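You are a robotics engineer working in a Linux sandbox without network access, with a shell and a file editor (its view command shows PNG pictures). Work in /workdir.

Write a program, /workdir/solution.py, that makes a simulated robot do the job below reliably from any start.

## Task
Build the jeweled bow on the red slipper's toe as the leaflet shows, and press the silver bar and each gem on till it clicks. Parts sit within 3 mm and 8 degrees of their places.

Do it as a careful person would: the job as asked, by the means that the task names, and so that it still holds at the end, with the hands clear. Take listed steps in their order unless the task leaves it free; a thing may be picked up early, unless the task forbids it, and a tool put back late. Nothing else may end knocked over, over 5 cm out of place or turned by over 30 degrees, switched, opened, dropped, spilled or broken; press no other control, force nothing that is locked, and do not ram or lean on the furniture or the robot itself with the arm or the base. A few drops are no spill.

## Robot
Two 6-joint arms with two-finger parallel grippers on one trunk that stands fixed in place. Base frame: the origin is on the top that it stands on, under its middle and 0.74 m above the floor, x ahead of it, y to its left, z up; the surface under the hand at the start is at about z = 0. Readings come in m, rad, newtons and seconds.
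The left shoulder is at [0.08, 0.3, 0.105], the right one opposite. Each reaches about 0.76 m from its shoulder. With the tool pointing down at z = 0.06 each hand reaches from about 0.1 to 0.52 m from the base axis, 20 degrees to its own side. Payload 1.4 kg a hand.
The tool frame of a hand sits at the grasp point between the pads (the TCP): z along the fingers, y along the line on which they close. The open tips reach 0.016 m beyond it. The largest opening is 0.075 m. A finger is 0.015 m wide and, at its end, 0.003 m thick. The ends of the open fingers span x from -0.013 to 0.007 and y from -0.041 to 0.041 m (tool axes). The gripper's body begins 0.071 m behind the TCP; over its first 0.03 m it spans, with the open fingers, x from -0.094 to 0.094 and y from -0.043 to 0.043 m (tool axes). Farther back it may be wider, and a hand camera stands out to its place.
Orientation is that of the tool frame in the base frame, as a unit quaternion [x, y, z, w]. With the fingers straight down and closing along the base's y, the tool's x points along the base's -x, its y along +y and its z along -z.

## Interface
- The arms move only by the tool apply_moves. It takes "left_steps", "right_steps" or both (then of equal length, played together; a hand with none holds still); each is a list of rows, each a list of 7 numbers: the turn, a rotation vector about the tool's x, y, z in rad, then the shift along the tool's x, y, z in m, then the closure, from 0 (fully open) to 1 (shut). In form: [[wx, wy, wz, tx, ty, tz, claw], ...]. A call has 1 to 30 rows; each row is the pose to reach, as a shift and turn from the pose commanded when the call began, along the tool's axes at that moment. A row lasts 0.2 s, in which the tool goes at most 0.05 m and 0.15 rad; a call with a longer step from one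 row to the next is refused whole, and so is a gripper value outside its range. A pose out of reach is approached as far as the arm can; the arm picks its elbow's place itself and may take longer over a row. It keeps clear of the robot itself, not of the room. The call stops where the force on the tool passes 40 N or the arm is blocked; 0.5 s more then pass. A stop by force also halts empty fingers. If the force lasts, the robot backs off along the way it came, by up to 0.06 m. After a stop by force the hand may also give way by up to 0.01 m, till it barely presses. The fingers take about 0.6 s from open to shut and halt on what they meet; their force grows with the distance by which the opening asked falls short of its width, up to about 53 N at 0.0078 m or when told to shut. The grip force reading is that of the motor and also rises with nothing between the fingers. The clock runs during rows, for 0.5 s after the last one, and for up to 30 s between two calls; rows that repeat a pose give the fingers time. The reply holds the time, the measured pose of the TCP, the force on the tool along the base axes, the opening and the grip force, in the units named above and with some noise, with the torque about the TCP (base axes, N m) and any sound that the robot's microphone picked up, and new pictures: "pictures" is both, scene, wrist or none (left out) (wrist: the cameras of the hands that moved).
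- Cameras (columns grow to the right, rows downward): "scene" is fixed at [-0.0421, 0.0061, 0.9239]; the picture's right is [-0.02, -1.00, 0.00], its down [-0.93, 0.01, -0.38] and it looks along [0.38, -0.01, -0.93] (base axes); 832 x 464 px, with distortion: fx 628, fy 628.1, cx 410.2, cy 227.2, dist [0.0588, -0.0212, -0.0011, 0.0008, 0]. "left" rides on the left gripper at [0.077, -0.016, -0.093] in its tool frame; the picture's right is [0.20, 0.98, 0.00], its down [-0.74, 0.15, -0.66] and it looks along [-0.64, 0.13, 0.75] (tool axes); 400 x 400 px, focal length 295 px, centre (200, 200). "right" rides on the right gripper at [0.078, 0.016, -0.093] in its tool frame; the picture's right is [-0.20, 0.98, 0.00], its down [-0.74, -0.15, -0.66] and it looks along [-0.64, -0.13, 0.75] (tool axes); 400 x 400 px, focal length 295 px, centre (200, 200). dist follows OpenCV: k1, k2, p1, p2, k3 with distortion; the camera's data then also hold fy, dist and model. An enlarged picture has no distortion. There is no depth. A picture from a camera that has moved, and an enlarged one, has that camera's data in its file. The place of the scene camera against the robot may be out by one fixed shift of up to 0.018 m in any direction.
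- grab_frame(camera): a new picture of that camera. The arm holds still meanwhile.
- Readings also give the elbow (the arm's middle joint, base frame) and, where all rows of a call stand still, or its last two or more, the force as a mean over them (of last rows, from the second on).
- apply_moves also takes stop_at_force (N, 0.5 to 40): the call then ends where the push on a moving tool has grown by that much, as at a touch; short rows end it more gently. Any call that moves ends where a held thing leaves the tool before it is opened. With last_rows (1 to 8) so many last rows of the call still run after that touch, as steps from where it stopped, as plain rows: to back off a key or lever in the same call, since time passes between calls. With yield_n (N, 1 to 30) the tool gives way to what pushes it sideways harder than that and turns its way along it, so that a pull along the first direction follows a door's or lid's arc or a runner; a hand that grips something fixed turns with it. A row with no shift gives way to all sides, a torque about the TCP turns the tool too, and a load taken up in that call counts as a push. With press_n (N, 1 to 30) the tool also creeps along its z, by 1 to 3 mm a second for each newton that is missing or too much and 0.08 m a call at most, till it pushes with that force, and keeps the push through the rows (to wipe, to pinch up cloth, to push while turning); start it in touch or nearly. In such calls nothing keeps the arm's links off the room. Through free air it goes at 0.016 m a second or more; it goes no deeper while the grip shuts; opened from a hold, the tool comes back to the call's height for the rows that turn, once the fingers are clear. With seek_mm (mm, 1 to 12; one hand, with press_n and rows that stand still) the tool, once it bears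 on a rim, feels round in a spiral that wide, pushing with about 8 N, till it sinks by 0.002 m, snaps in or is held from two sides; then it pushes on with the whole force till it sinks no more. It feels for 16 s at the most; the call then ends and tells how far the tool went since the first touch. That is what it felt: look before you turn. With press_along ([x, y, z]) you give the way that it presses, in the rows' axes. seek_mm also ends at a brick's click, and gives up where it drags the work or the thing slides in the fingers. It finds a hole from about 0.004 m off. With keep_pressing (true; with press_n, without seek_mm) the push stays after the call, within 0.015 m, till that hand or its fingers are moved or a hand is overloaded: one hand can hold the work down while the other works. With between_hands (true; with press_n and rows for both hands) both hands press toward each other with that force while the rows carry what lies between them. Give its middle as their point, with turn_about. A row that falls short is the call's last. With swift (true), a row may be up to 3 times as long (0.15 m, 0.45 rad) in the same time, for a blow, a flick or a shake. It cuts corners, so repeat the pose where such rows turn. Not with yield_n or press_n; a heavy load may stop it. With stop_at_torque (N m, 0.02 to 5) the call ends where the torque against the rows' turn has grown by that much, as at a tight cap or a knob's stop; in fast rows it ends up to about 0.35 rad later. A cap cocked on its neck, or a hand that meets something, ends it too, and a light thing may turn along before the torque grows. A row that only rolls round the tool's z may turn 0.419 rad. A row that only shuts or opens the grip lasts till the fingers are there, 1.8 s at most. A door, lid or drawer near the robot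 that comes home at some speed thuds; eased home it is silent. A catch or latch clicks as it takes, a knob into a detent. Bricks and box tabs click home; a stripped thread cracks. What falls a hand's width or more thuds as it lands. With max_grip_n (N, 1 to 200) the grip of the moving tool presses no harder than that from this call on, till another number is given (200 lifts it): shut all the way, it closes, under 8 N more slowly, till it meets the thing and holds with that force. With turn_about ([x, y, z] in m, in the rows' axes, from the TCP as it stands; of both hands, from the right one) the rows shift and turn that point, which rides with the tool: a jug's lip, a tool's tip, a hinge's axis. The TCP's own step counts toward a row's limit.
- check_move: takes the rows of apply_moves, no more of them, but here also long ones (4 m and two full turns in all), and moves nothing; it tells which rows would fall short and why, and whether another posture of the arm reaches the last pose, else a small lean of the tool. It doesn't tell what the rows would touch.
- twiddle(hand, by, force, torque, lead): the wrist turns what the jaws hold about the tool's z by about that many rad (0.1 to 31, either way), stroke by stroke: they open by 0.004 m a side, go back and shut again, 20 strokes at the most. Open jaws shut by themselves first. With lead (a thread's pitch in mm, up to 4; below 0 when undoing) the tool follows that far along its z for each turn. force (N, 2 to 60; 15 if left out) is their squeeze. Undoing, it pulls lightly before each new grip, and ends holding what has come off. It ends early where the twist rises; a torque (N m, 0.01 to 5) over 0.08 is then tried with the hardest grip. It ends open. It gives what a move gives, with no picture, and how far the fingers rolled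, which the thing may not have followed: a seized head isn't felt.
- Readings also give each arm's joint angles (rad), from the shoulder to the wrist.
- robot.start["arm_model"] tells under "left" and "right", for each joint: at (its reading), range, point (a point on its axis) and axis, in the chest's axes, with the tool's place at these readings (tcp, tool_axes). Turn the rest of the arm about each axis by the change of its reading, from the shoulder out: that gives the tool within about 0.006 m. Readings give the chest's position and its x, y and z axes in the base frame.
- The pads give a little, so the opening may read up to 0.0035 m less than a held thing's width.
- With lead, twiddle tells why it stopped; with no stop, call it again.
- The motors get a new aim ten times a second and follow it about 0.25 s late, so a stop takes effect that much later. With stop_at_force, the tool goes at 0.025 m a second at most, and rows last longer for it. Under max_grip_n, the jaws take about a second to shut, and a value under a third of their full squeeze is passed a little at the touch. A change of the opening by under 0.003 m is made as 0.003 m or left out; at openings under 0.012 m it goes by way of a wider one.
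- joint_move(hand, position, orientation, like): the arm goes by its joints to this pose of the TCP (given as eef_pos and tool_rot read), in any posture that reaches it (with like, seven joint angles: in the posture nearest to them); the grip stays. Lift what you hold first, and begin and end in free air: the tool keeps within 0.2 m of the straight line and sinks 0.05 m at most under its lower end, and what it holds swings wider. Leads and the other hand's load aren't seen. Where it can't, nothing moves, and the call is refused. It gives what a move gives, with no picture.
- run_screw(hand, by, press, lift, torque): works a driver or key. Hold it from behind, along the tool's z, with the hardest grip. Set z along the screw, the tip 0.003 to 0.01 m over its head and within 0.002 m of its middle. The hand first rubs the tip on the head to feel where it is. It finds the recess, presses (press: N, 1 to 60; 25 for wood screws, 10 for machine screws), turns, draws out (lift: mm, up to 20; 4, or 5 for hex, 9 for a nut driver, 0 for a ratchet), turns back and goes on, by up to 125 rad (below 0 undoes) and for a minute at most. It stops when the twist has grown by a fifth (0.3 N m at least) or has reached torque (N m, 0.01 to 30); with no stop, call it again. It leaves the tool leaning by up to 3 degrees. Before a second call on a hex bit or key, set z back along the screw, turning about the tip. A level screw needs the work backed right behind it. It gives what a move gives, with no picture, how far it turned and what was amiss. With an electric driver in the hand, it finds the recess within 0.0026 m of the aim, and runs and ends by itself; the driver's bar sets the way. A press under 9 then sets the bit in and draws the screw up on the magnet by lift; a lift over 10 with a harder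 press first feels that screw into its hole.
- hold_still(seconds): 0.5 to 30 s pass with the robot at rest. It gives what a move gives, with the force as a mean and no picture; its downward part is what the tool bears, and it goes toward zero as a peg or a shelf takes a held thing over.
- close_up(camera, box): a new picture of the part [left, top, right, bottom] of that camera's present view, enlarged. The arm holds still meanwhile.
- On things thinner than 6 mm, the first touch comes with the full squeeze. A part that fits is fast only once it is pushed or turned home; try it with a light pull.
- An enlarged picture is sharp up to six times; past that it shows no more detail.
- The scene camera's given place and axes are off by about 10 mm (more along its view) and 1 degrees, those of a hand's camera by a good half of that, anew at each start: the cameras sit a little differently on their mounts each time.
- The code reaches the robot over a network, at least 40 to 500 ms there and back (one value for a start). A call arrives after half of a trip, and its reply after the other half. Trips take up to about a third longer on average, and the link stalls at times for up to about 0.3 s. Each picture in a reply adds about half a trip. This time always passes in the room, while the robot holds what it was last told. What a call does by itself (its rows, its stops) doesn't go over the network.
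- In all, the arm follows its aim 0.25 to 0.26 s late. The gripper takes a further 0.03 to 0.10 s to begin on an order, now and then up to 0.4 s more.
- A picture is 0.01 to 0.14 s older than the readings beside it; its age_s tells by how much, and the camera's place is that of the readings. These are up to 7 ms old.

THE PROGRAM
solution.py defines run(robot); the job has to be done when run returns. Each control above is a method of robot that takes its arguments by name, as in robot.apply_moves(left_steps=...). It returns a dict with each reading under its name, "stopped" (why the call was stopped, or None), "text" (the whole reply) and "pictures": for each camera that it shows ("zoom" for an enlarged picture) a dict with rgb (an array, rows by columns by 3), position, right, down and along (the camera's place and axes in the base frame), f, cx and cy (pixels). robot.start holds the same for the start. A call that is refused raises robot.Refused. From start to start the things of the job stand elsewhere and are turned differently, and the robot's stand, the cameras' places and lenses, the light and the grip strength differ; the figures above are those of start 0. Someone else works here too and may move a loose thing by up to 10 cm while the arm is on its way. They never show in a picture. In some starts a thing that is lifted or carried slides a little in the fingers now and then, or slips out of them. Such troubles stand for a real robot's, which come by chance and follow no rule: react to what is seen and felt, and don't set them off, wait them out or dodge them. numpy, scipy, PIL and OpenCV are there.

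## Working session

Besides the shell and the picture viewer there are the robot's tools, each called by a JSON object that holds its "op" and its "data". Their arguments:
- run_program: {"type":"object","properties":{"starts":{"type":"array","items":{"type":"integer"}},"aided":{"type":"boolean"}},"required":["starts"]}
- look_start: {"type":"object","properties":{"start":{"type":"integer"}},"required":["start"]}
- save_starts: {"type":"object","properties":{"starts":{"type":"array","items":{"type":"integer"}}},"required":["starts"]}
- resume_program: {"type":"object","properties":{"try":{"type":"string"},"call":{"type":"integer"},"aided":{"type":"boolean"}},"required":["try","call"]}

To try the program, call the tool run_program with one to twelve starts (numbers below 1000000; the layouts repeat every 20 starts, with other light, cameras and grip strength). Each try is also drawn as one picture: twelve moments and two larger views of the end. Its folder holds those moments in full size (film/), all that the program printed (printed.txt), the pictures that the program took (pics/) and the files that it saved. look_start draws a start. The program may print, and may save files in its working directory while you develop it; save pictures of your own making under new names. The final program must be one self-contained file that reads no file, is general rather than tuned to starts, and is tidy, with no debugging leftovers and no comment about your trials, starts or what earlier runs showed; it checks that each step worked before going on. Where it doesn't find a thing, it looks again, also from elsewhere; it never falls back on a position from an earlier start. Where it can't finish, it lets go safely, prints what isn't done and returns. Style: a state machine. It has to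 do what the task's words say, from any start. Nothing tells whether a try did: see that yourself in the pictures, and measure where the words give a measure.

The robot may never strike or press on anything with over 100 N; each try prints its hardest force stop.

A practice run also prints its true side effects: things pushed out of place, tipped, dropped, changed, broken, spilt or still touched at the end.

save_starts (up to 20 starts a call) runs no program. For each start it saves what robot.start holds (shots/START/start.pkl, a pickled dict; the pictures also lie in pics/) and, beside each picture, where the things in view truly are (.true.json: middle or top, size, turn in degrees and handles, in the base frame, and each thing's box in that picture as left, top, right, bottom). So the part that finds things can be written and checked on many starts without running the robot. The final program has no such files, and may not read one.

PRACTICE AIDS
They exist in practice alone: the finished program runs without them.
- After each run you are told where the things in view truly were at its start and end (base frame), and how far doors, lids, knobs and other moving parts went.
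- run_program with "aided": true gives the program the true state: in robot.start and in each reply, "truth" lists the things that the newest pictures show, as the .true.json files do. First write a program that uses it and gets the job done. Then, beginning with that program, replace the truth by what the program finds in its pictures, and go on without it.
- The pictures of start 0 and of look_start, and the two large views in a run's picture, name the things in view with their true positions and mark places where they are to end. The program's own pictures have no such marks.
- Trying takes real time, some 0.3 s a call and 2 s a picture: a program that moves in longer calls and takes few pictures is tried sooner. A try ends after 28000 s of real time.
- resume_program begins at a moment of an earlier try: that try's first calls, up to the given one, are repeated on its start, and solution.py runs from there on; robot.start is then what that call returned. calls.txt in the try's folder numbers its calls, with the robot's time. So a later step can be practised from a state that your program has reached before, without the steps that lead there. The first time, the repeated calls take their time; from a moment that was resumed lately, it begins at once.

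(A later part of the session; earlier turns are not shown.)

```bash
cd /workdir && cat src/a_base.py src/b_kin.py src/c_shapes.py
```

```text
import re

import numpy as np
import cv2
from scipy.spatial import ConvexHull
from scipy.spatial.transform import Rotation

MM = 1e-3
DEG = np.pi / 180
UP = np.array([0.0, 0.0, 1.0])
COMPASS = np.array([(np.cos(a), np.sin(a)) for a in np.arange(0, 360, 10) * DEG])


# ---------------------------------------------------------------- rigid motions

def unit(v):
    v = np.asarray(v, float)
    return v / np.maximum(np.linalg.norm(v, axis=-1, keepdims=True), 1e-12)


def wrap(a, period=2 * np.pi):
    return (a + period / 2) % period - period / 2


def rot(v):
    return Rotation.from_rotvec(np.array(v, float)).as_matrix()


def rotvec(R):
    return Rotation.from_matrix(R).as_rotvec()


def frame(R=None, p=(0, 0, 0)):
    T = np.eye(4)
    if R is not None:
        T[:3, :3] = R
    T[:3, 3] = p
    return T


def flat(x, y, z=0.0, yaw=0.0):
    return frame(rot([0, 0, yaw]), (x, y, z))


def inv(T):
    return frame(T[:3, :3].T, -T[:3, :3].T @ T[:3, 3])


def carry(T, X):
    return np.asarray(X) @ T[:3, :3].T + T[:3, 3]


def shifted(T, d):
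    return frame(T[:3, :3], T[:3, 3] + d)


def step(x):
    """The motion with rotation vector x[:3] and shift x[3:]."""
    return frame(rot(x[:3]), x[3:])


def unstep(T):
    return np.r_[rotvec(T[:3, :3]), T[:3, 3]]


def adjoint(T):
    """Takes a small step in the axes of T into the axes in which T is given."""
    A = np.kron(np.eye(2), T[:3, :3])
    A[3:, :3] = np.cross(T[:3, 3], T[:3, :3].T).T
    return A


def between(A, B, s):
    R = A[:3, :3] @ rot(s * rotvec(A[:3, :3].T @ B[:3, :3]))
    return frame(R, A[:3, 3] + s * (B[:3, 3] - A[:3, 3]))


def apart(A, B):
    """Distance and angle between two poses."""
    x = unstep(inv(A) @ B)
    return np.linalg.norm(x[3:]), np.linalg.norm(x[:3])


def grid(*axes):
    """Every combination of the values on these axes, one in a row."""
    return np.stack(np.meshgrid(*axes, indexing="ij"), -1).reshape(-1, len(axes))


def yaw_of(T):
    return np.arctan2(T[1, 0], T[0, 0])


def tilt_of(T):
    return np.arccos(np.clip(T[2, 2], -1, 1))


# ---------------------------------------------------------------- kinematics

JOINTS = [0, 1, 3, 4, 5, 6]


class Chain:
    """One arm: base swivel, three pitch joints, wrist swing and wrist roll."""

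    def __init__(self, start, side):
        model = start["arm_model"][side]
        chest = frame(np.array(start["chest axes"], float).T, start["chest position"])
        self.at = np.array(model["at"])[JOINTS]
        self.range = np.array(model["range"])[JOINTS]
        self.point = carry(chest, np.array(model["point"])[JOINTS])
        self.axis = unit(np.array(model["axis"])[JOINTS] @ chest[:3, :3].T)
        self.home = chest @ frame(rot(rotvec(np.array(model["tool_axes"]).T)), model["tcp"])
        p, a = self.point, self.axis
        self.base = p[0]
        along = np.linalg.lstsq(np.c_[a[4], -a[5]], p[5] - p[4], rcond=None)[0]
        wrist = p[4] + along[0] * a[4]
        self.wrist = carry(inv(self.home), wrist)
        out = unit((wrist - self.base) * [1, 1, 0])
        plane = [np.array([(x - self.base) @ out, x[2]]) for x in (p[1], p[2], p[3], wrist)]
        self.shoulder = plane[0]
        self.links = np.linalg.norm(np.diff(plane, axis=0), axis=1)
        self.zero = self._angles(self.home[None])[0]
        probe = np.array([self.forward(self.at + d) for d in 0.01 * np.eye(6)])
        self.sign = np.sign(np.diag(self._angles(probe) - self.zero))

    def frames(self, q):
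        """How each link has moved from the model's posture."""
        T, out = np.eye(4), []
        for R, p in zip(rot(self.axis * (q - self.at)[:, None]), self.point):
            T = T @ frame(R, p - R @ p)
            out.append(T)
        return out

    def forward(self, q):
        return self.frames(q)[-1] @ self.home

    def axes(self, q):
        moved = self.frames(q)
        return (np.array([T[:3, :3] @ a for T, a in zip(moved, self.axis)]),
                np.array([carry(T, p) for T, p in zip(moved, self.point)]))

    def jacobian(self, q, at):
        """Turn (rows 0 to 2) and shift of the point `at` for each joint, in base axes."""
        a, p = self.axes(q)
        return np.vstack([a.T, np.cross(a, at - p).T])

    def _angles(self, T):
        x, z = T[:, :3, 0], T[:, :3, 2]
        wrist = T[:, :3, :3] @ self.wrist + T[:, :3, 3]
        out = unit((wrist - self.base) * [1, 1, 0])
        side = np.cross(UP, out)
        swing = np.sum(z * side, 1)
        link = unit(z - swing[:, None] * side)
        ahead = np.cross(side, link)
        roll = np.arctan2(np.sum(np.cross(ahead, x) * z, 1), np.sum(ahead * x, 1))
        upper, fore, last = self.links
        r = np.sum((wrist - last * link - self.base) * out, 1) - self.shoulder[0]
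        h = wrist[:, 2] - last * link[:, 2] - self.shoulder[1]
        with np.errstate(invalid="ignore"):
            bend = np.arccos((r * r + h * h - upper ** 2 - fore ** 2) / (2 * upper * fore))
        first = np.arctan2(r, h) - np.arctan2(fore * np.sin(bend), upper + fore * np.cos(bend))
        third = np.arctan2(np.sum(link * out, 1), link[:, 2]) % (2 * np.pi)
        return np.c_[np.arctan2(out[:, 1], out[:, 0]), first, bend, third - first - bend,
                     np.arcsin(np.clip(swing, -1, 1)), roll]

    def inverse(self, T):
        """Joint angles (elbow up) for one pose or a stack of poses; nan out of reach."""
        T = np.asarray(T)
        q = self.at + self.sign * (self._angles(T.reshape(-1, 4, 4)) - self.zero)
        return q.reshape(T.shape[:-2] + (6,))

    def margin(self, T):
        """How far the nearest joint is from its stop at these poses; negative out of reach."""
        q = self.inverse(T)
        room = np.minimum(q - self.range[:, 0], self.range[:, 1] - q)
        room[..., 2] -= 0.3
        return np.nan_to_num(room.min(-1), nan=-1.0)


# ---------------------------------------------------------------- shapes

# Shares of red, green and blue in each surface, with the board's grey as white.
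TINTS = {
    "board": (0.333, 0.333, 0.333), "pad": (0.354, 0.333, 0.313), "wood": (0.44, 0.33, 0.23),
    "silver": (0.34, 0.328, 0.332), "paper": (0.35, 0.33, 0.32), "finger": (0.34, 0.33, 0.33),
    "red": (0.69, 0.16, 0.15), "gold": (0.556, 0.403, 0.041), "blue": (0.09, 0.29, 0.62),
    "green": (0.06, 0.68, 0.26), "other": (0.333, 0.333, 0.333),
}
PAINT = {name: i for i, name in enumerate(TINTS)}
TINT = np.array(list(TINTS.values()))


class Shape:
    """Convex pieces, each given as (corners in mm, paint) or (corners, paint, False) if its
    outline is too rough to be measured. Glossy faces mirror their background when seen aslant."""

    def __init__(self, pieces, glossy=False):
        self.glossy = glossy
        planes, ends, faces, spans, owner, self.first, self.corners = [], [], [], [], [], [], []
        for k, piece in enumerate(pieces):
            X = np.asarray(piece[0], float) * MM
            hull = ConvexHull(X)
            keep = np.unique(np.round(hull.equations * [1, 1, 1, 1e3], 3), axis=0, return_index=True)[1]
            self.first.append(len(planes))
            self.corners.append(X[hull.vertices])
            planes.extend(hull.equations[keep])
            for i, others in enumerate(hull.neighbors if len(piece) == 2 else []):
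                for c, j in enumerate(others):
                    n, m = hull.equations[i, :3], hull.equations[j, :3]
                    if j > i and n @ m < 0.9999:
                        a, b = X[np.delete(hull.simplices[i], c)]
                        cuts = np.linspace(a, b, int(np.linalg.norm(b - a) / 0.012) + 2)
                        on = np.abs(X @ hull.equations[[i, j], :3].T + hull.equations[[i, j], 3]) < 1e-6
                        away = np.linalg.norm(np.cross(X - a, unit(b - a)), axis=1)
                        for pair in zip(cuts, cuts[1:]):
                            ends.append(pair)
                            spans.append((on * away[:, None]).max(0))
                            faces.append((n, m))
                            owner.append(k)
        self.planes = np.array(planes)
        self.paint = np.array([PAINT[piece[1]] for piece in pieces])
        self.ends = np.array(ends).reshape(-1, 2, 3)
        self.faces = np.array(faces).reshape(-1, 2, 3)
        self.spans = np.array(spans).reshape(-1, 2)
        self.owner = np.array(owner, int)
        self.points = np.vstack(self.corners)
        self.low, self.high = self.points.min(0), self.points.max(0)
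        self.middle = (self.low + self.high) / 2

    def cast(self, eye, rays):
        """Where each ray first meets the shape (in ray lengths) and the paint there."""
        gap = self.planes[:, :3] @ eye + self.planes[:, 3]
        rate = rays @ self.planes[:, :3].T
        t = -gap / np.where(np.abs(rate) < 1e-12, 1e-12, rate)
        enter = np.maximum.reduceat(np.where(rate <= -1e-12, t, 0.0), self.first, axis=1)
        leave = np.minimum.reduceat(np.where(rate > -1e-12, t, np.inf), self.first, axis=1)
        enter[enter >= leave] = np.inf
        return enter.min(1), self.paint[enter.argmin(1)]

    def distance(self, X):
        """A lower bound on how far each point is from the shape; negative inside."""
        out = np.maximum(self.low - X, X - self.high).max(1)
        near = out < 0.07
        gaps = X[near] @ self.planes[:, :3].T + self.planes[:, 3]
        out[near] = np.maximum(out[near], np.maximum.reduceat(gaps, self.first, axis=1).min(1))
        return out


def prism(outline, low, high):
    return [(x, y, z) for x, y in outline for z in (low, high)]


def block(x0, x1, y0, y1, z0, z1):
    return prism([(x0, y0), (x1, y0), (x1, y1), (x0, y1)], z0, z1)


def ring(x, y, radius, z, sides=20):
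    a = np.arange(sides) * 2 * np.pi / sides
    return [(x + radius * c, y + radius * s, z) for c, s in zip(np.cos(a), np.sin(a))]


def mirrored(points):
    return [(p[0], -p[1], *p[2:]) for p in points]


def rounded(outline, radii):
    """A convex outline with its corners rounded."""
    P, out = np.array(outline, float), []
    for before, p, after, r in zip(np.roll(P, 1, 0), P, np.roll(P, -1, 0), radii):
        u, v = unit(before - p), unit(after - p)
        centre = p + unit(u + v) * r / np.sqrt((1 - u @ v) / 2)
        a, b = (p + w * ((centre - p) @ w) - centre for w in (u, v))
        out += [centre + r * unit(a + s * (b - a)) for s in np.linspace(0, 1, 5)] if r else [p]
    return out


def bow_shape(waist, length, width, thickness, paint):
    wing = prism(rounded([(waist, 17), (width, length), (-width, length), (-waist, 17)], [0, 4, 4, 0]),
                 0, thickness)
    return Shape([(block(-waist, waist, -17, 17, 0, thickness), paint), (wing, paint), (mirrored(wing), paint)],
                 glossy=True)


def ribbon_shape():
    halves = [prism(o, 0, 5) for o in ([(-4, 0), (-4, 17), (-44, 40), (-41, 27), (-12, 2)],
                                       [(-4, 0), (-4, 5), (-41, 27), (-52, 20), (-12, 0)])]
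    pieces = [block(-4, 12, -17, 17, 0, 5)] + halves + [mirrored(h) for h in halves]
    return Shape([(p, "blue") for p in pieces], glossy=True)


def bar_shape():
    """Its sides mirror what lies under it, so they are drawn in under its upper rim."""
    rim = prism(rounded([(10, 45.7), (-10, 45.7), (-10, -45.7), (10, -45.7)], [4] * 4), 4.3, 5.3)
    pieces = [rim + block(-5, 5, -39, 39, 0, 0), block(-9.6, 9.6, -9.6, 9.6, 5.3, 8)]
    for y, r in ((19.4, 8.6), (37.2, 8.1)):
        pieces += [ring(0, s * y, r, 5.3) + ring(0, s * y, r, 8) for s in (1, -1)]
    return Shape([(p, "silver") for p in pieces])


def round_gem_shape(r, paint):
    levels = [(r - 1.3, 0), (r, 1.3), (r, 8.5), (0.82 * r, 10.9), (0.5 * r, 12.5)]
    return Shape([(sum((ring(0, 0, a, z, 12) for a, z in levels), []), paint)], glossy=True)


def square_gem_shape():
    levels = [(6.7, 0), (8, 1.3), (8, 8.5), (6.6, 10.9), (4, 12.5)]
    return Shape([(sum((block(-a, a, -a, a, z, z) for a, z in levels), []), "red")], glossy=True)


def holder_pieces():
    """The blocks around the slipper and the rails on which the flat parts lie."""
    blocks = [block(-61.8, -32.2, 44.8, 54.4, 12, 27.9), block(45.5, 84.8, 33.7, 43.4, 12, 27.9)]
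    rails = [block(x0, x1, y - 3, y + 3, 12, 20) for x0, x1, y in (
        (-85, -33, 103), (-85, -33, 147), (53, 77, 160), (53, 77, 220), (63, 87, -160), (63, 87, -220))]
    rails += [block(x - 3, x + 3, 213, 227, 12, 20) for x in (-20, -80)]
    return [(b, "wood") for b in blocks + [mirrored(b) for b in blocks]] + [(r, "wood", False) for r in rails]


def board_shape():
    return Shape([(block(-119.75, 119.75, -279.75, 279.75, 11.2, 11.6), "board"),
                  (block(-119.75, 119.75, -279.75, 279.75, 0, 11.2), "wood", False),
                  (block(-104.7, 4.7, -254.7, -95.3, 14.7, 14.9), "pad"),
                  (block(-104.5, 4.5, -254.5, -95.5, 11.6, 14.7), "board", False)] + holder_pieces())


def slipper_shape():
    """In the frame of the plate's top, midway between the pins."""
    def vamp(x, half, top):
        return [(x, s * half * a, z) for s in (1, -1)
                for a, z in ((1, -50), (1, (top - 50) / 2), (0.8, top - 0.2 * (top + 50)), (0.35, top))]

    def walls(x, half, top):
        return block(x, x, -half, half, -50, top)

    toe = vamp(-51, 6, -35) + vamp(-43, 19, -26) + vamp(-26, 30, -16) + vamp(-6, 38, -8) + vamp(18, 41, -4)
    waist = vamp(18, 41, -4) + walls(45, 37, -6) + walls(100, 32, -3)
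    heel = walls(100, 32, -3) + walls(140, 27, 11) + walls(163, 19, 15) + walls(176, 7, 16)
    pins = [ring(0, y, 2.5, 0) + ring(0, y, 2.5, 20.5) + ring(0, y, 1.2, 22) for y in (11, -11)]
    return Shape([(toe, "red", False), (waist, "other", False), (heel, "other", False),
                  (block(-10.8, 10.8, -18, 18, -14, -0.3), "silver")] + [(p, "silver") for p in pins])


def leaflet_shape():
    """In the frame of the middle of its lower edge; it leans back along x."""
    side = [(0, 2), (3, 0), (186.5, 262.5), (183.5, 264.5)]
    return Shape([([(x, y, z) for x, z in side for y in (-210, 210)], "paper")])


def finger_shape(side):
    """In the tool's axes, with its pad at y = 0 and its back toward `side`."""
    cuts = [block(a, b, side * inner, side * outer, z, z) for z, a, b, inner, outer in (
        (16, -5.6, 5.4, 0, 2.8), (2.3, -17.7, 5.5, 0, 5.2), (-11.2, -29.4, 5.5, 0.76, 7.6),
        (-45, -59.7, 7.2, 2.8, 20), (-53, -94, 9, 2.8, 25), (-64, -94, 9, 2.8, 25))]
    pieces = [(a + b, "finger") for a, b in zip(cuts, cuts[1:])]
    return Shape(pieces[:3] + [piece + (False,) for piece in pieces[3:]])


def hand_parts(width):
    return [(FINGERS[0], flat(0, width / 2)), (FINGERS[1], flat(0, -width / 2)), (PALM, np.eye(4))]


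FINGERS = finger_shape(1), finger_shape(-1)
PALM = Shape([(block(-96, 12, -45, 45, -101, -54), "finger", False)])
HOLDERS = Shape(holder_pieces())
LEAFLET = leaflet_shape()
TABLE = Shape([(block(-300, 900, -900, 1200, -30, 0), "wood", False)])
BOARD = board_shape()
SLIPPER = slipper_shape()
```

```bash
cd /workdir && cat src/d_track.py src/e_find.py src/f_world.py
```

```text
# ---------------------------------------------------------------- measuring outlines

class View:
    """A picture; `pose` is where the robot says that its camera is."""

    def __init__(self, picture):
        self.rgb = np.asarray(picture["rgb"], np.float32)
        self.f = float(picture["f"])
        self.centre = np.array([picture["cx"], picture["cy"]], float) - 0.5
        self.size = np.array(self.rgb.shape[1::-1])
        axes = np.array([picture["right"], picture["down"], picture["along"]], float).T
        self.pose = frame(rot(rotvec(axes)), picture["position"])
        self.level = float(np.median(self.rgb))
        self.set_white(np.ones(3))

    def set_white(self, white):
        self.white, self.cache = white, {}

    def features(self, blur):
        """Shares of red, green and blue and the logarithm of the brightness."""
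        if blur not in self.cache:
            c = cv2.GaussianBlur(self.rgb, (0, 0), blur) / self.white.astype(np.float32) + 5
            total = c.sum(2, keepdims=True)
            self.cache[blur] = np.dstack([c / total, np.log(total)])
        return self.cache[blur]

    def project(self, X):
        return self.centre + self.f * X[..., :2] / np.maximum(X[..., 2:], 1e-6)

    def rays(self, uv):
        uv = np.asarray(uv, float)
        return np.concatenate([(uv - self.centre) / self.f, np.ones(uv.shape[:-1] + (1,))], -1)

    def holds(self, uv, border=0):
        return np.all((uv >= border) & (uv <= self.size - 1 - border), -1)


def sample(image, uv):
    uv = uv.astype(np.float32)
    return cv2.remap(image, uv[..., 0], uv[..., 1], cv2.INTER_LINEAR, borderMode=cv2.BORDER_REPLICATE)


def cast(scene, rays):
    """First hits of camera rays on a list of (shape, pose in the camera's frame)."""
    depth, paint = np.full(len(rays), np.inf), np.full(len(rays), PAINT["other"])
    for shape, T in scene:
        t, p = shape.cast(inv(T)[:3, 3], rays @ T[:3, :3])
        nearer = t < depth
        depth[nearer], paint[nearer] = t[nearer], p[nearer]
    return depth, paint


def contrast_table():
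    """For each pair of paints: how the features should step, how they are weighed, and
    whether the step may go either way."""
    n = len(TINT)
    change, weight, either = np.zeros((n, n, 4)), np.zeros((n, n, 4)), np.zeros((n, n), bool)
    change[..., :3] = TINT[:, None] - TINT[None]
    weight[np.linalg.norm(change, axis=2) > 0.08, :3] = 1

    def by_brightness(a, b, amount, tint=0.0):
        for i, j, s in ((PAINT[a], PAINT[b], 1), (PAINT[b], PAINT[a], -1)):
            change[i, j, 3], weight[i, j] = s * amount, (tint, tint, tint, 0.2)

    for name in ("board", "pad", "wood", "paper", "other", "silver"):
        by_brightness("finger", name, -0.8)
    by_brightness("pad", "board", 0.18, tint=1.0)
    by_brightness("silver", "board", 0.2)
    by_brightness("silver", "pad", 0.2)
    for name in ("board", "pad"):
        either[PAINT["silver"], PAINT[name]] = either[PAINT[name], PAINT["silver"]] = True
    for name in TINTS:
        if name != "finger":
            weight[PAINT["other"], PAINT[name]] = weight[PAINT[name], PAINT["other"]] = 0
    return change, weight, either


CHANGE, WEIGHT, EITHER = contrast_table()


class Outline:
    """Points on the visible outline of `parts`, (shape, pose in the frame T) each."""

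    def __init__(self, view, T, parts, others, count=250, gap=3.0):
        scene = [(s, T @ P) for s, P in parts] + list(others)
        ends, out, paint, part, sides = [], [], [], [], []
        for k, (shape, P) in enumerate(parts):
            C = T @ P
            slant = np.einsum("efk,ek->ef", shape.faces, unit(inv(C)[:3, 3] - shape.ends[:, 0]))
            low, high = slant.min(1), slant.max(1)
            crease = shape.glossy & (low > 0) & (low < 0.36) & (high > 0.36)
            rim = crease | (low <= 0) & (high > 0.14 * shape.glossy)
            spans = np.take_along_axis(shape.spans, slant.argsort(1), 1)
            sides.append((spans * np.c_[low * crease, high * (high < 0.45) * shape.glossy])[rim])
            ends.append(carry(C, shape.ends[rim]))
            out.append(shape.faces[rim].sum(1) @ C[:3, :3].T)
            paint.append(shape.paint[shape.owner[rim]])
            part.append(np.full(rim.sum(), k))
        ends, out, paint, part, sides = map(np.concatenate, (ends, out, paint, part, sides))
        uv = view.project(ends)
        length = np.linalg.norm(uv[:, 1] - uv[:, 0], axis=1)
        seen = (ends[..., 2].min(1) > 0.02) & view.holds(uv.mean(1), -length[:, None] / 2)
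        run = np.r_[0, np.cumsum(length * seen)]
        spacing = max(2.0, run[-1] / (3 * count))
        at = np.arange(spacing / 2, run[-1], spacing)
        e = np.searchsorted(run, at, side="right") - 1
        X = ends[e, 0] + ((at - run[e]) / length[e])[:, None] * (ends[e, 1] - ends[e, 0])
        along = unit(uv[e, 1] - uv[e, 0])
        n = np.c_[along[:, 1], -along[:, 0]]
        plane = np.cross(ends[e, 0], ends[e, 1])
        n *= np.sign(np.sum(plane[:, :2] * n, 1) * np.sum(plane * out[e], 1))[:, None]
        u, inner = view.project(X), paint[e]
        keep = view.holds(u, 4)
        X, u, n, inner, part = X[keep], u[keep], n[keep], inner[keep], part[e][keep]
        sides = sides[e][keep] * view.f / X[:, 2:]
        beyond = u + 1.1 * sides[:, :1] * n
        depth, found = cast(scene, view.rays(np.vstack([u - gap * n, u - 0.1 * n, beyond + 0.1 * n, beyond + gap * n])))
        depth, found = depth.reshape(4, -1), found.reshape(4, -1)
        outer = found[3]
        keep = ((found[0] == inner) & (depth[1] > X[:, 2] - 0.004) & (depth[2] > X[:, 2] - 0.0005)
                & (found[2] != inner) & (TINT_GAP[found[2], outer] < 0.08) & WEIGHT[inner, outer].any(1))
        keep = np.flatnonzero(keep)
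        keep = keep[np.linspace(0, len(keep) - 1, min(len(keep), count)).astype(int)]
        self.view, self.T = view, T
        self.X, self.u, self.n = carry(inv(T), X[keep]), u[keep], n[keep]
        self.inner, self.outer, self.part = inner[keep], outer[keep], part[keep]
        self.leeway = np.where(sides[keep].max(1) > 3, 0.6 * sides[keep].max(1), np.inf)
        self.weight = WEIGHT[self.inner, self.outer]
        self.change = CHANGE[self.inner, self.outer] * self.weight

    def jacobian(self, T):
        """The points in the picture, and how they move with a small step of the frame T."""
        C = carry(T, self.X)
        D = np.zeros((len(C), 2, 3))
        D[:, 0, 0] = D[:, 1, 1] = 1
        D[:, :, 2] = -C[:, :2] / C[:, 2:]
        D = (D * (self.view.f / C[:, 2])[:, None, None]) @ T[:3, :3]
        return self.view.project(C), np.concatenate([np.cross(self.X[:, None], D), D], 2)

    def likeness(self, jump):
        """How well steps in the features (points by trials by 4) match: about 1 if they do."""
        size = np.linalg.norm(self.change, axis=1)[:, None]
        jump = jump * self.weight[:, None] / size[..., None]
        share = np.einsum("ptk,pk->pt", jump, self.change / size)
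        astray = np.sqrt(np.maximum(np.sum(jump * jump, 2) - share ** 2, 0))
        either = EITHER[self.inner, self.outer][:, None]
        return np.where(either, np.abs(share), share) - 1.2 * astray

    def snap(self, reach):
        """Finds each point's edge in the picture, within `reach` px along its normal."""
        view, w = self.view, 6
        s = np.arange(-2 * int(reach + 1) - w - 6, 2 * int(reach + 1) + w + 7) / 2
        uv = self.u[:, None] + s[:, None] * self.n[:, None]
        total = np.cumsum(sample(view.features(0.6), uv), 1)
        jump = (total[:, w:-w - 1] - total[:, :-2 * w - 1] - total[:, 2 * w + 1:] + total[:, w + 1:-w]) / w
        where = s[w + 1:-w]
        like = self.likeness(jump) * view.holds(uv[:, w + 1:-w], 2)
        peak = np.zeros_like(like, bool)
        peak[:, 5:-5] = (like[:, 5:-5] >= like[:, 4:-6]) & (like[:, 5:-5] >= like[:, 6:-4])
        merit = np.minimum(like, 1.0) * peak * (np.abs(where) < self.leeway[:, None]) / (1 + (where / reach) ** 2)
        best, rows = merit.argmax(1), np.arange(len(merit))
        self.found = merit[rows, best] > 0.18
        a, b = TINT[self.inner], TINT[self.outer]
        swap = (np.linalg.norm(a - 1 / 3, axis=1) < np.linalg.norm(b - 1 / 3, axis=1))[:, None]
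        plain = unit(np.where(swap, a, b))
        channel = (a - b) - plain * np.sum((a - b) * plain, 1, keepdims=True)
        channel = np.where(self.weight[:, 3:] > 0, np.sign(jump[rows, best, 3:]), channel)
        level = np.einsum("psk,pk->ps", sample(view.rgb, uv) / view.white, channel)
        near = np.clip(best, 5, len(where) - 6)[:, None] + w + 1 + np.arange(-4, 5)
        slope = np.maximum(level[rows[:, None], near - 1] - level[rows[:, None], near + 1], 1e-6) ** 2
        self.edge = self.u + self.n * (np.sum(slope * s[near], 1) / slope.sum(1))[:, None]
        glare = sample(view.rgb, self.u[:, None] + np.array([[-3], [3]]) * self.n[:, None]).min(2).max(1) > 248
        self.excused = np.isfinite(self.leeway) | glare & (self.weight[:, 3] > 0)


TINT_GAP = np.linalg.norm(TINT[:, None] - TINT[None], axis=2)


class Fit:
    """A measured pose: the share of the outline and the number of its points that were found, and
    the information that they give on a step of the pose."""

    def __init__(self, T, share=0.0, points=0, information=np.zeros((6, 6)), outlines=()):
        self.T, self.share, self.points = T, share, points
        self.information, self.outlines = information, outlines
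        self.merit = share - 12 / max(points, 1)


def spread(turn, shift):
    """The prior of a pose: columns are its independent errors, from sizes in degrees and mm."""
    return np.diag(np.r_[np.broadcast_to(turn, 3) * DEG, np.broadcast_to(shift, 3) * MM])


def search(view, T, prior, parts, others):
    """The error within the prior at which the outline matches best, by shrinking random trials."""
    rng = np.random.default_rng(0)
    z, scatter = np.zeros(prior.shape[1]), np.eye(prior.shape[1]) * 1.2
    for _ in range(7):
        P = T @ step(prior @ z)
        line = Outline(view, P, parts, others, count=140)
        if len(line.X) < 8:
            break
        J = line.jacobian(P)[1] @ prior
        size = np.sqrt(np.mean(np.sum(np.einsum("pk,pkz->pz", line.n, J @ scatter) ** 2, 1)))
        if size < 1.5:
            break
        trials = rng.standard_normal((900, len(z))) @ scatter.T
        trials[0] = 0
        uv = line.u[:, None] + np.einsum("pkz,tz->ptk", J, trials)
        blur = 1.0 if size < 6 else 2.0 if size < 14 else 3.5
        image, across = view.features(blur), line.n[:, None] * (1 + 1.4 * blur)
        like = line.likeness(sample(image, uv - across) - sample(image, uv + across))
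        score = np.mean(np.clip(like, 0, 0.8) * view.holds(uv), 0) - 0.002 * np.sum((z + trials) ** 2, 1)
        best = trials[np.argsort(-score)[:25]]
        z = z + best[0]
        around = best - best[0]
        scatter = np.linalg.cholesky(0.5 * around.T @ around / len(best) + 0.03 * scatter @ scatter.T)
    return z


def measure(views, T, prior, parts, others=(), wide=True):
    """Fits the pose T (in the camera's frame) that carries `parts` to pictures from one place. Blur
    may swell or shrink a whole outline a little; that is fitted along and then dropped."""
    z = search(views[0], T, prior, parts, others) if wide else np.zeros(prior.shape[1])
    P, lines, swell = T @ step(prior @ z), [], 0.0
    rounds = [(views[:1], 7), (views[:1], 4)] + [(views, 5)] * (len(views) > 1) + [(views, 3)]
    for some, reach in rounds:
        lines = [line for line in (Outline(v, P, parts, others) for v in some) if len(line.X)]
        if not lines:
            return Fit(T)
        for line in lines:
            line.snap(reach)
        for loose in (0.5 * reach, 0.3 * reach, 0.9, 0.9):
            information, pull = np.diag([0.0] * 6 + [1]), np.zeros(7)
            for line in lines:
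                u, J = line.jacobian(P)
                scale = MM * line.view.f / carry(P, line.X)[:, 2]
                J = np.c_[np.einsum("pk,pkx->px", line.n, J), np.hypot(0.25, 0.08 * scale)]
                miss, noise = np.sum(line.n * (line.edge - u), 1), np.hypot(0.4, 0.06 * scale)
                line.miss = miss - swell * J[:, 6]
                line.good = line.found & (np.abs(line.miss) < 3 * noise)
                weight = line.found / (1 + (line.miss / (2 * noise * loose)) ** 2) ** 2 / noise ** 2
                weight *= min(1.0, 50 / max(line.found.sum(), 1))
                information += J.T @ (J * weight[:, None])
                pull += J.T @ (weight * miss)
            swell, share = pull[6] / information[6, 6], information[:6, 6] / information[6, 6]
            information, pull = information[:6, :6] - np.outer(share, information[6, :6]), pull[:6] - share * pull[6]
            z = z + np.linalg.solve(prior.T @ information @ prior + np.eye(len(z)), prior.T @ pull - z)
            P = T @ step(prior @ z)
    good = sum(line.good.sum() for line in lines)
    missing = sum(np.sum(~line.good * (1 - 0.75 * line.excused)) for line in lines)
    return Fit(P, good / max(good + missing, 1), good, information, lines)


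# ---------------------------------------------------------------- finding things anywhere

def resemblance(view, paint, blur):
    """For each pixel, how much it looks like the paint: 0 to 1."""
    shares = view.features(blur)[..., :3]
    warmth = shares[..., 0] - shares[..., 2]
    if paint == "wood":
        return np.clip((warmth - 0.05) / 0.08, 0, 1) * (warmth < 0.38)
    if paint in ("board", "paper"):
        bright = view.features(blur)[..., 3] > np.log(1.0 if paint == "board" else 1.6) + np.log(view.level)
        return np.clip(2 - np.linalg.norm(shares - TINT[PAINT[paint]], axis=2) / 0.05, 0, 1) * bright
    return np.clip(2 - np.linalg.norm(shares - TINT[PAINT[paint]], axis=2) / 0.12, 0, 1)


def best_place(view, T, marks, places):
    """The place (x, y, yaw, in the frame T of the camera's) at which the marks, points for each
    paint, fall best on their colours; and that score, 0 to 1."""
    score = np.zeros(len(places))
    c, s = np.cos(places[:, 2:]), np.sin(places[:, 2:])
    for paint, X in marks:
        image = np.pad(resemblance(view, paint, 2.0), 1)
        there = np.stack([places[:, :1] + c * X[:, 0] - s * X[:, 1],
                          places[:, 1:2] + s * X[:, 0] + c * X[:, 1], 0 * c + X[:, 2]], -1)
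        uv = np.clip(view.project(carry(T, there)) + 1.5, 0, view.size + 1).astype(int)
        score += image[uv[..., 1], uv[..., 0]].mean(1) / len(marks)
    x, y, yaw = places[score.argmax()]
    return flat(x, y, 0, yaw), score.max()


def top_points(scene, paint, count, reach=(0.14, 0.3)):
    """Points of that paint on the things of the scene, as seen from high above."""
    above = frame(np.diag([1.0, -1, -1]), (0, 0, 5))
    xy = grid(*(np.arange(-r, r, 0.006) for r in reach))
    rays = np.c_[xy / 5, np.ones(len(xy))]
    depth, found = cast([(shape, above @ T) for shape, T in scene], rays)
    X = carry(above, (rays * np.minimum(depth, 9)[:, None])[found == PAINT[paint]])
    return X[np.random.default_rng(0).permutation(len(X))[:count]]


def balance(view, T, scene):
    """Takes the board's grey as white, if enough of it is in view."""
    uv = grid(*(np.linspace(4, n - 5, 36) for n in view.size))
    paint = cast([(shape, T @ P) for shape, P in scene], view.rays(uv))[1]
    colours = sample(view.rgb, uv[None])[0]
    for name in ("board", "pad"):
        seen = colours[(paint == PAINT[name]) & (colours.max(1) < 253) & (colours.sum(1) > 120)]
        if len(seen) >= 30:
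            white = np.median(seen / seen.sum(1, keepdims=True), 0) / TINT[PAINT[name]]
            if np.abs(white / view.white - 1).max() < 0.25:
                view.set_white(white)
            return


def find_board(view, kit):
    """The board's pose in the frame of the scene camera; `kit` is what should lie on it."""
    pixels = view.rgb.reshape(-1, 3)
    pixels = pixels[pixels.max(1) < 253]
    white = pixels[np.argsort(pixels.min(1))[-len(pixels) // 20:]].mean(0)
    view.set_white(3 * white / white.sum() * [0.96, 1, 1.04])
    scene = kit + [(TABLE, np.eye(4))]
    marks = [(paint, top_points(scene, paint, 30)) for paint in ("red", "gold", "blue", "board", "wood")]
    places = grid(np.arange(0.15, 0.6, 0.015), np.arange(-0.5, 0.5, 0.015), np.arange(-180, 180, 6) * DEG)
    T = inv(view.pose) @ best_place(view, inv(view.pose), marks, places)[0]
    fit = Fit(T)
    for prior in (spread((1, 1, 2.5), (10, 10, 10)), spread(1, 4)):
        balance(view, fit.T, scene)
        fit = measure([view], fit.T, prior, scene)
    return fit


def find_leaflet(view, T, others):
    """The leaflet's pose in the board's frame, which is at T in the camera's."""
    face = grid([0.004, 0.015, 0.05], np.linspace(-0.2, 0.2, 11))
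    marks = [("paper", np.c_[face[:, 0] * 0.7, face[:, 1], face[:, 0] + 0.002]),
             ("wood", np.vstack([grid([-0.005, -0.012], np.linspace(-0.2, 0.2, 9), [0]),
                                 grid([-0.005, 0.02], [-0.23, -0.22, 0.22, 0.23], [0])]))]
    places = grid(np.arange(0.13, 0.22, 0.004), np.arange(-0.3, 0.3, 0.008), np.arange(-12, 13, 1.5) * DEG)
    place = best_place(view, T, marks, places)[0]
    others = [(shape, T @ P) for shape, P in others]
    fit = measure([view], T @ place, spread((0, 0, 1), (3, 8, 0)), [(LEAFLET, np.eye(4))], others)
    fit.T = inv(T) @ fit.T
    return fit

# ---------------------------------------------------------------- what is where

class Trouble(Exception):
    """A step did not work as it should."""


class Kind:
    """A sort of part: its shape and colour, in how many turns it fits its seat, how far it goes
    down once it has met its pins or socket, and the forces to try if it has to click there."""

    def __init__(self, name, shape, paint, turns, depth, pushes=()):
        self.name, self.shape, self.paint = name, shape, paint
        self.turns, self.depth, self.pushes, self.clicks = turns, depth * MM, pushes, bool(pushes)
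        self.gem = name.endswith("gem")
        self.symmetries = np.array([flat(0, 0, 0, 2 * np.pi * k / turns) for k in range(turns)])


RIBBON = Kind("ribbon", ribbon_shape(), "blue", 1, 22)
LARGE_BOW = Kind("large bow", bow_shape(13, 60, 29, 7, "red"), "red", 2, 17)
SMALL_BOW = Kind("small bow", bow_shape(12, 50, 20, 6, "gold"), "gold", 2, 10)
BAR = Kind("silver bar", bar_shape(), "silver", 2, 4, (12, 19, 26, 33))
RED_GEM = Kind("red gem", square_gem_shape(), "red", 4, 2.5, (12, 19, 26))
GREEN_GEM = Kind("green gem", round_gem_shape(7, "green"), "green", 12, 2.5, (12, 19, 26))
BLUE_GEM = Kind("blue gem", round_gem_shape(6.5, "blue"), "blue", 12, 2.5, (12, 19, 26))

# The leaflet's steps: the part, and its seat across and above the slipper's plate in mm.
STEPS = [(RIBBON, 0, 0), (LARGE_BOW, 0, 5), (SMALL_BOW, 0, 12), (BAR, 0, 18), (RED_GEM, 0, 23.5),
         (GREEN_GEM, 19.4, 23.5), (GREEN_GEM, -19.4, 23.5), (BLUE_GEM, 37.2, 23.5), (BLUE_GEM, -37.2, 23.5)]


class Thing:
    """A part. T is its pose in the board's frame, or None while it is held or lost. `sure` tells
    whether that pose was measured from near by, `plain` whether beyond doubt, and `level` whether it
    lies flat on what bears it; `sights` were taken of it there, and `tried` are the hands' poses that
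    were to take it."""

    def __init__(self, kind, T=None):
        self.kind, self.shape, self.seated, self.tried = kind, kind.shape, False, []
        self.guess(T)
        self.level = True

    def middle(self):
        return carry(self.T, self.shape.middle)

    def guess(self, T):
        self.T, self.sure, self.plain, self.level, self.sights = T, False, False, False, []


class World:
    """Everything but the robot, in the board's frame: x toward the heel, z up from the table.
    It begins with the kit as its holders lay it out."""

    def __init__(self):
        self.base = None
        self.plate = flat(-0.062, 0, 0.062)
        self.leaflet = flat(0.15, 0)
        self.things = [Thing(RIBBON, flat(-0.045, 0.125, 0.02)), Thing(LARGE_BOW, flat(0.065, 0.19, 0.02)),
                       Thing(SMALL_BOW, flat(0.075, -0.19, 0.02)), Thing(BAR, flat(-0.05, 0.22, 0.02, np.pi / 2))]
        self.things += [Thing(kind) for kind, _, _ in STEPS if kind.gem]

    def fixed(self):
        return [(BOARD, np.eye(4)), (TABLE, np.eye(4))]

    def stack(self, without=()):
        return [(SLIPPER, self.plate)] + [(t.shape, t.T) for t in self.things if t.seated and t not in without]

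    def loose(self, without=()):
        return [(t.shape, t.T) for t in self.things if t.T is not None and not t.seated and t not in without]

    def scene(self, without=()):
        return self.fixed() + self.stack(without) + self.loose(without) + [(LEAFLET, self.leaflet)]

    def move_stack(self, plate):
        for thing in self.things:
            if thing.seated:
                thing.T = plate @ inv(self.plate) @ thing.T
        self.plate = plate

    def seat(self, step_number):
        kind, across, above = STEPS[step_number]
        return self.plate @ flat(0, across * MM, above * MM)

    def clearance(self, X, radius, without=()):
        """How near the balls at X (any number of sets of them) come to anything."""
        scene = self.scene(without) + [(LEAFLET, self.leaflet @ flat(0, y)) for y in (-0.13, 0.13)]
        gaps = np.min([shape.distance(carry(inv(T), X.reshape(-1, 3))) for shape, T in scene], 0)
        return (gaps.reshape(X.shape[:-1]) - radius).min(-1)

    def floor(self, X, scene=None):
        """The height of the table, the board or else of these things at these points."""
        eye = np.array([0, 0, 50.0])
        rays = np.atleast_2d(X) * [1, 1, 0] - eye
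        return 50 * (1 - cast([(shape, shifted(T, -eye)) for shape, T in scene or self.fixed()], rays)[0])

    def support(self, thing):
        """The height at which a flat part would lie if it were level, and whether it would stay so."""
        X = grid(*[np.arange(-0.06, 0.061, 0.002)] * 2, [0.0048])
        X = carry(thing.T, X[thing.shape.distance(X) < 0])
        heights = self.floor(X, self.scene([thing]))
        reach = (X[heights > heights.max() - 0.0005] - X.mean(0))[:, :2] @ COMPASS.T
        return heights.max(), reach.max(0).min() > 0.002
```

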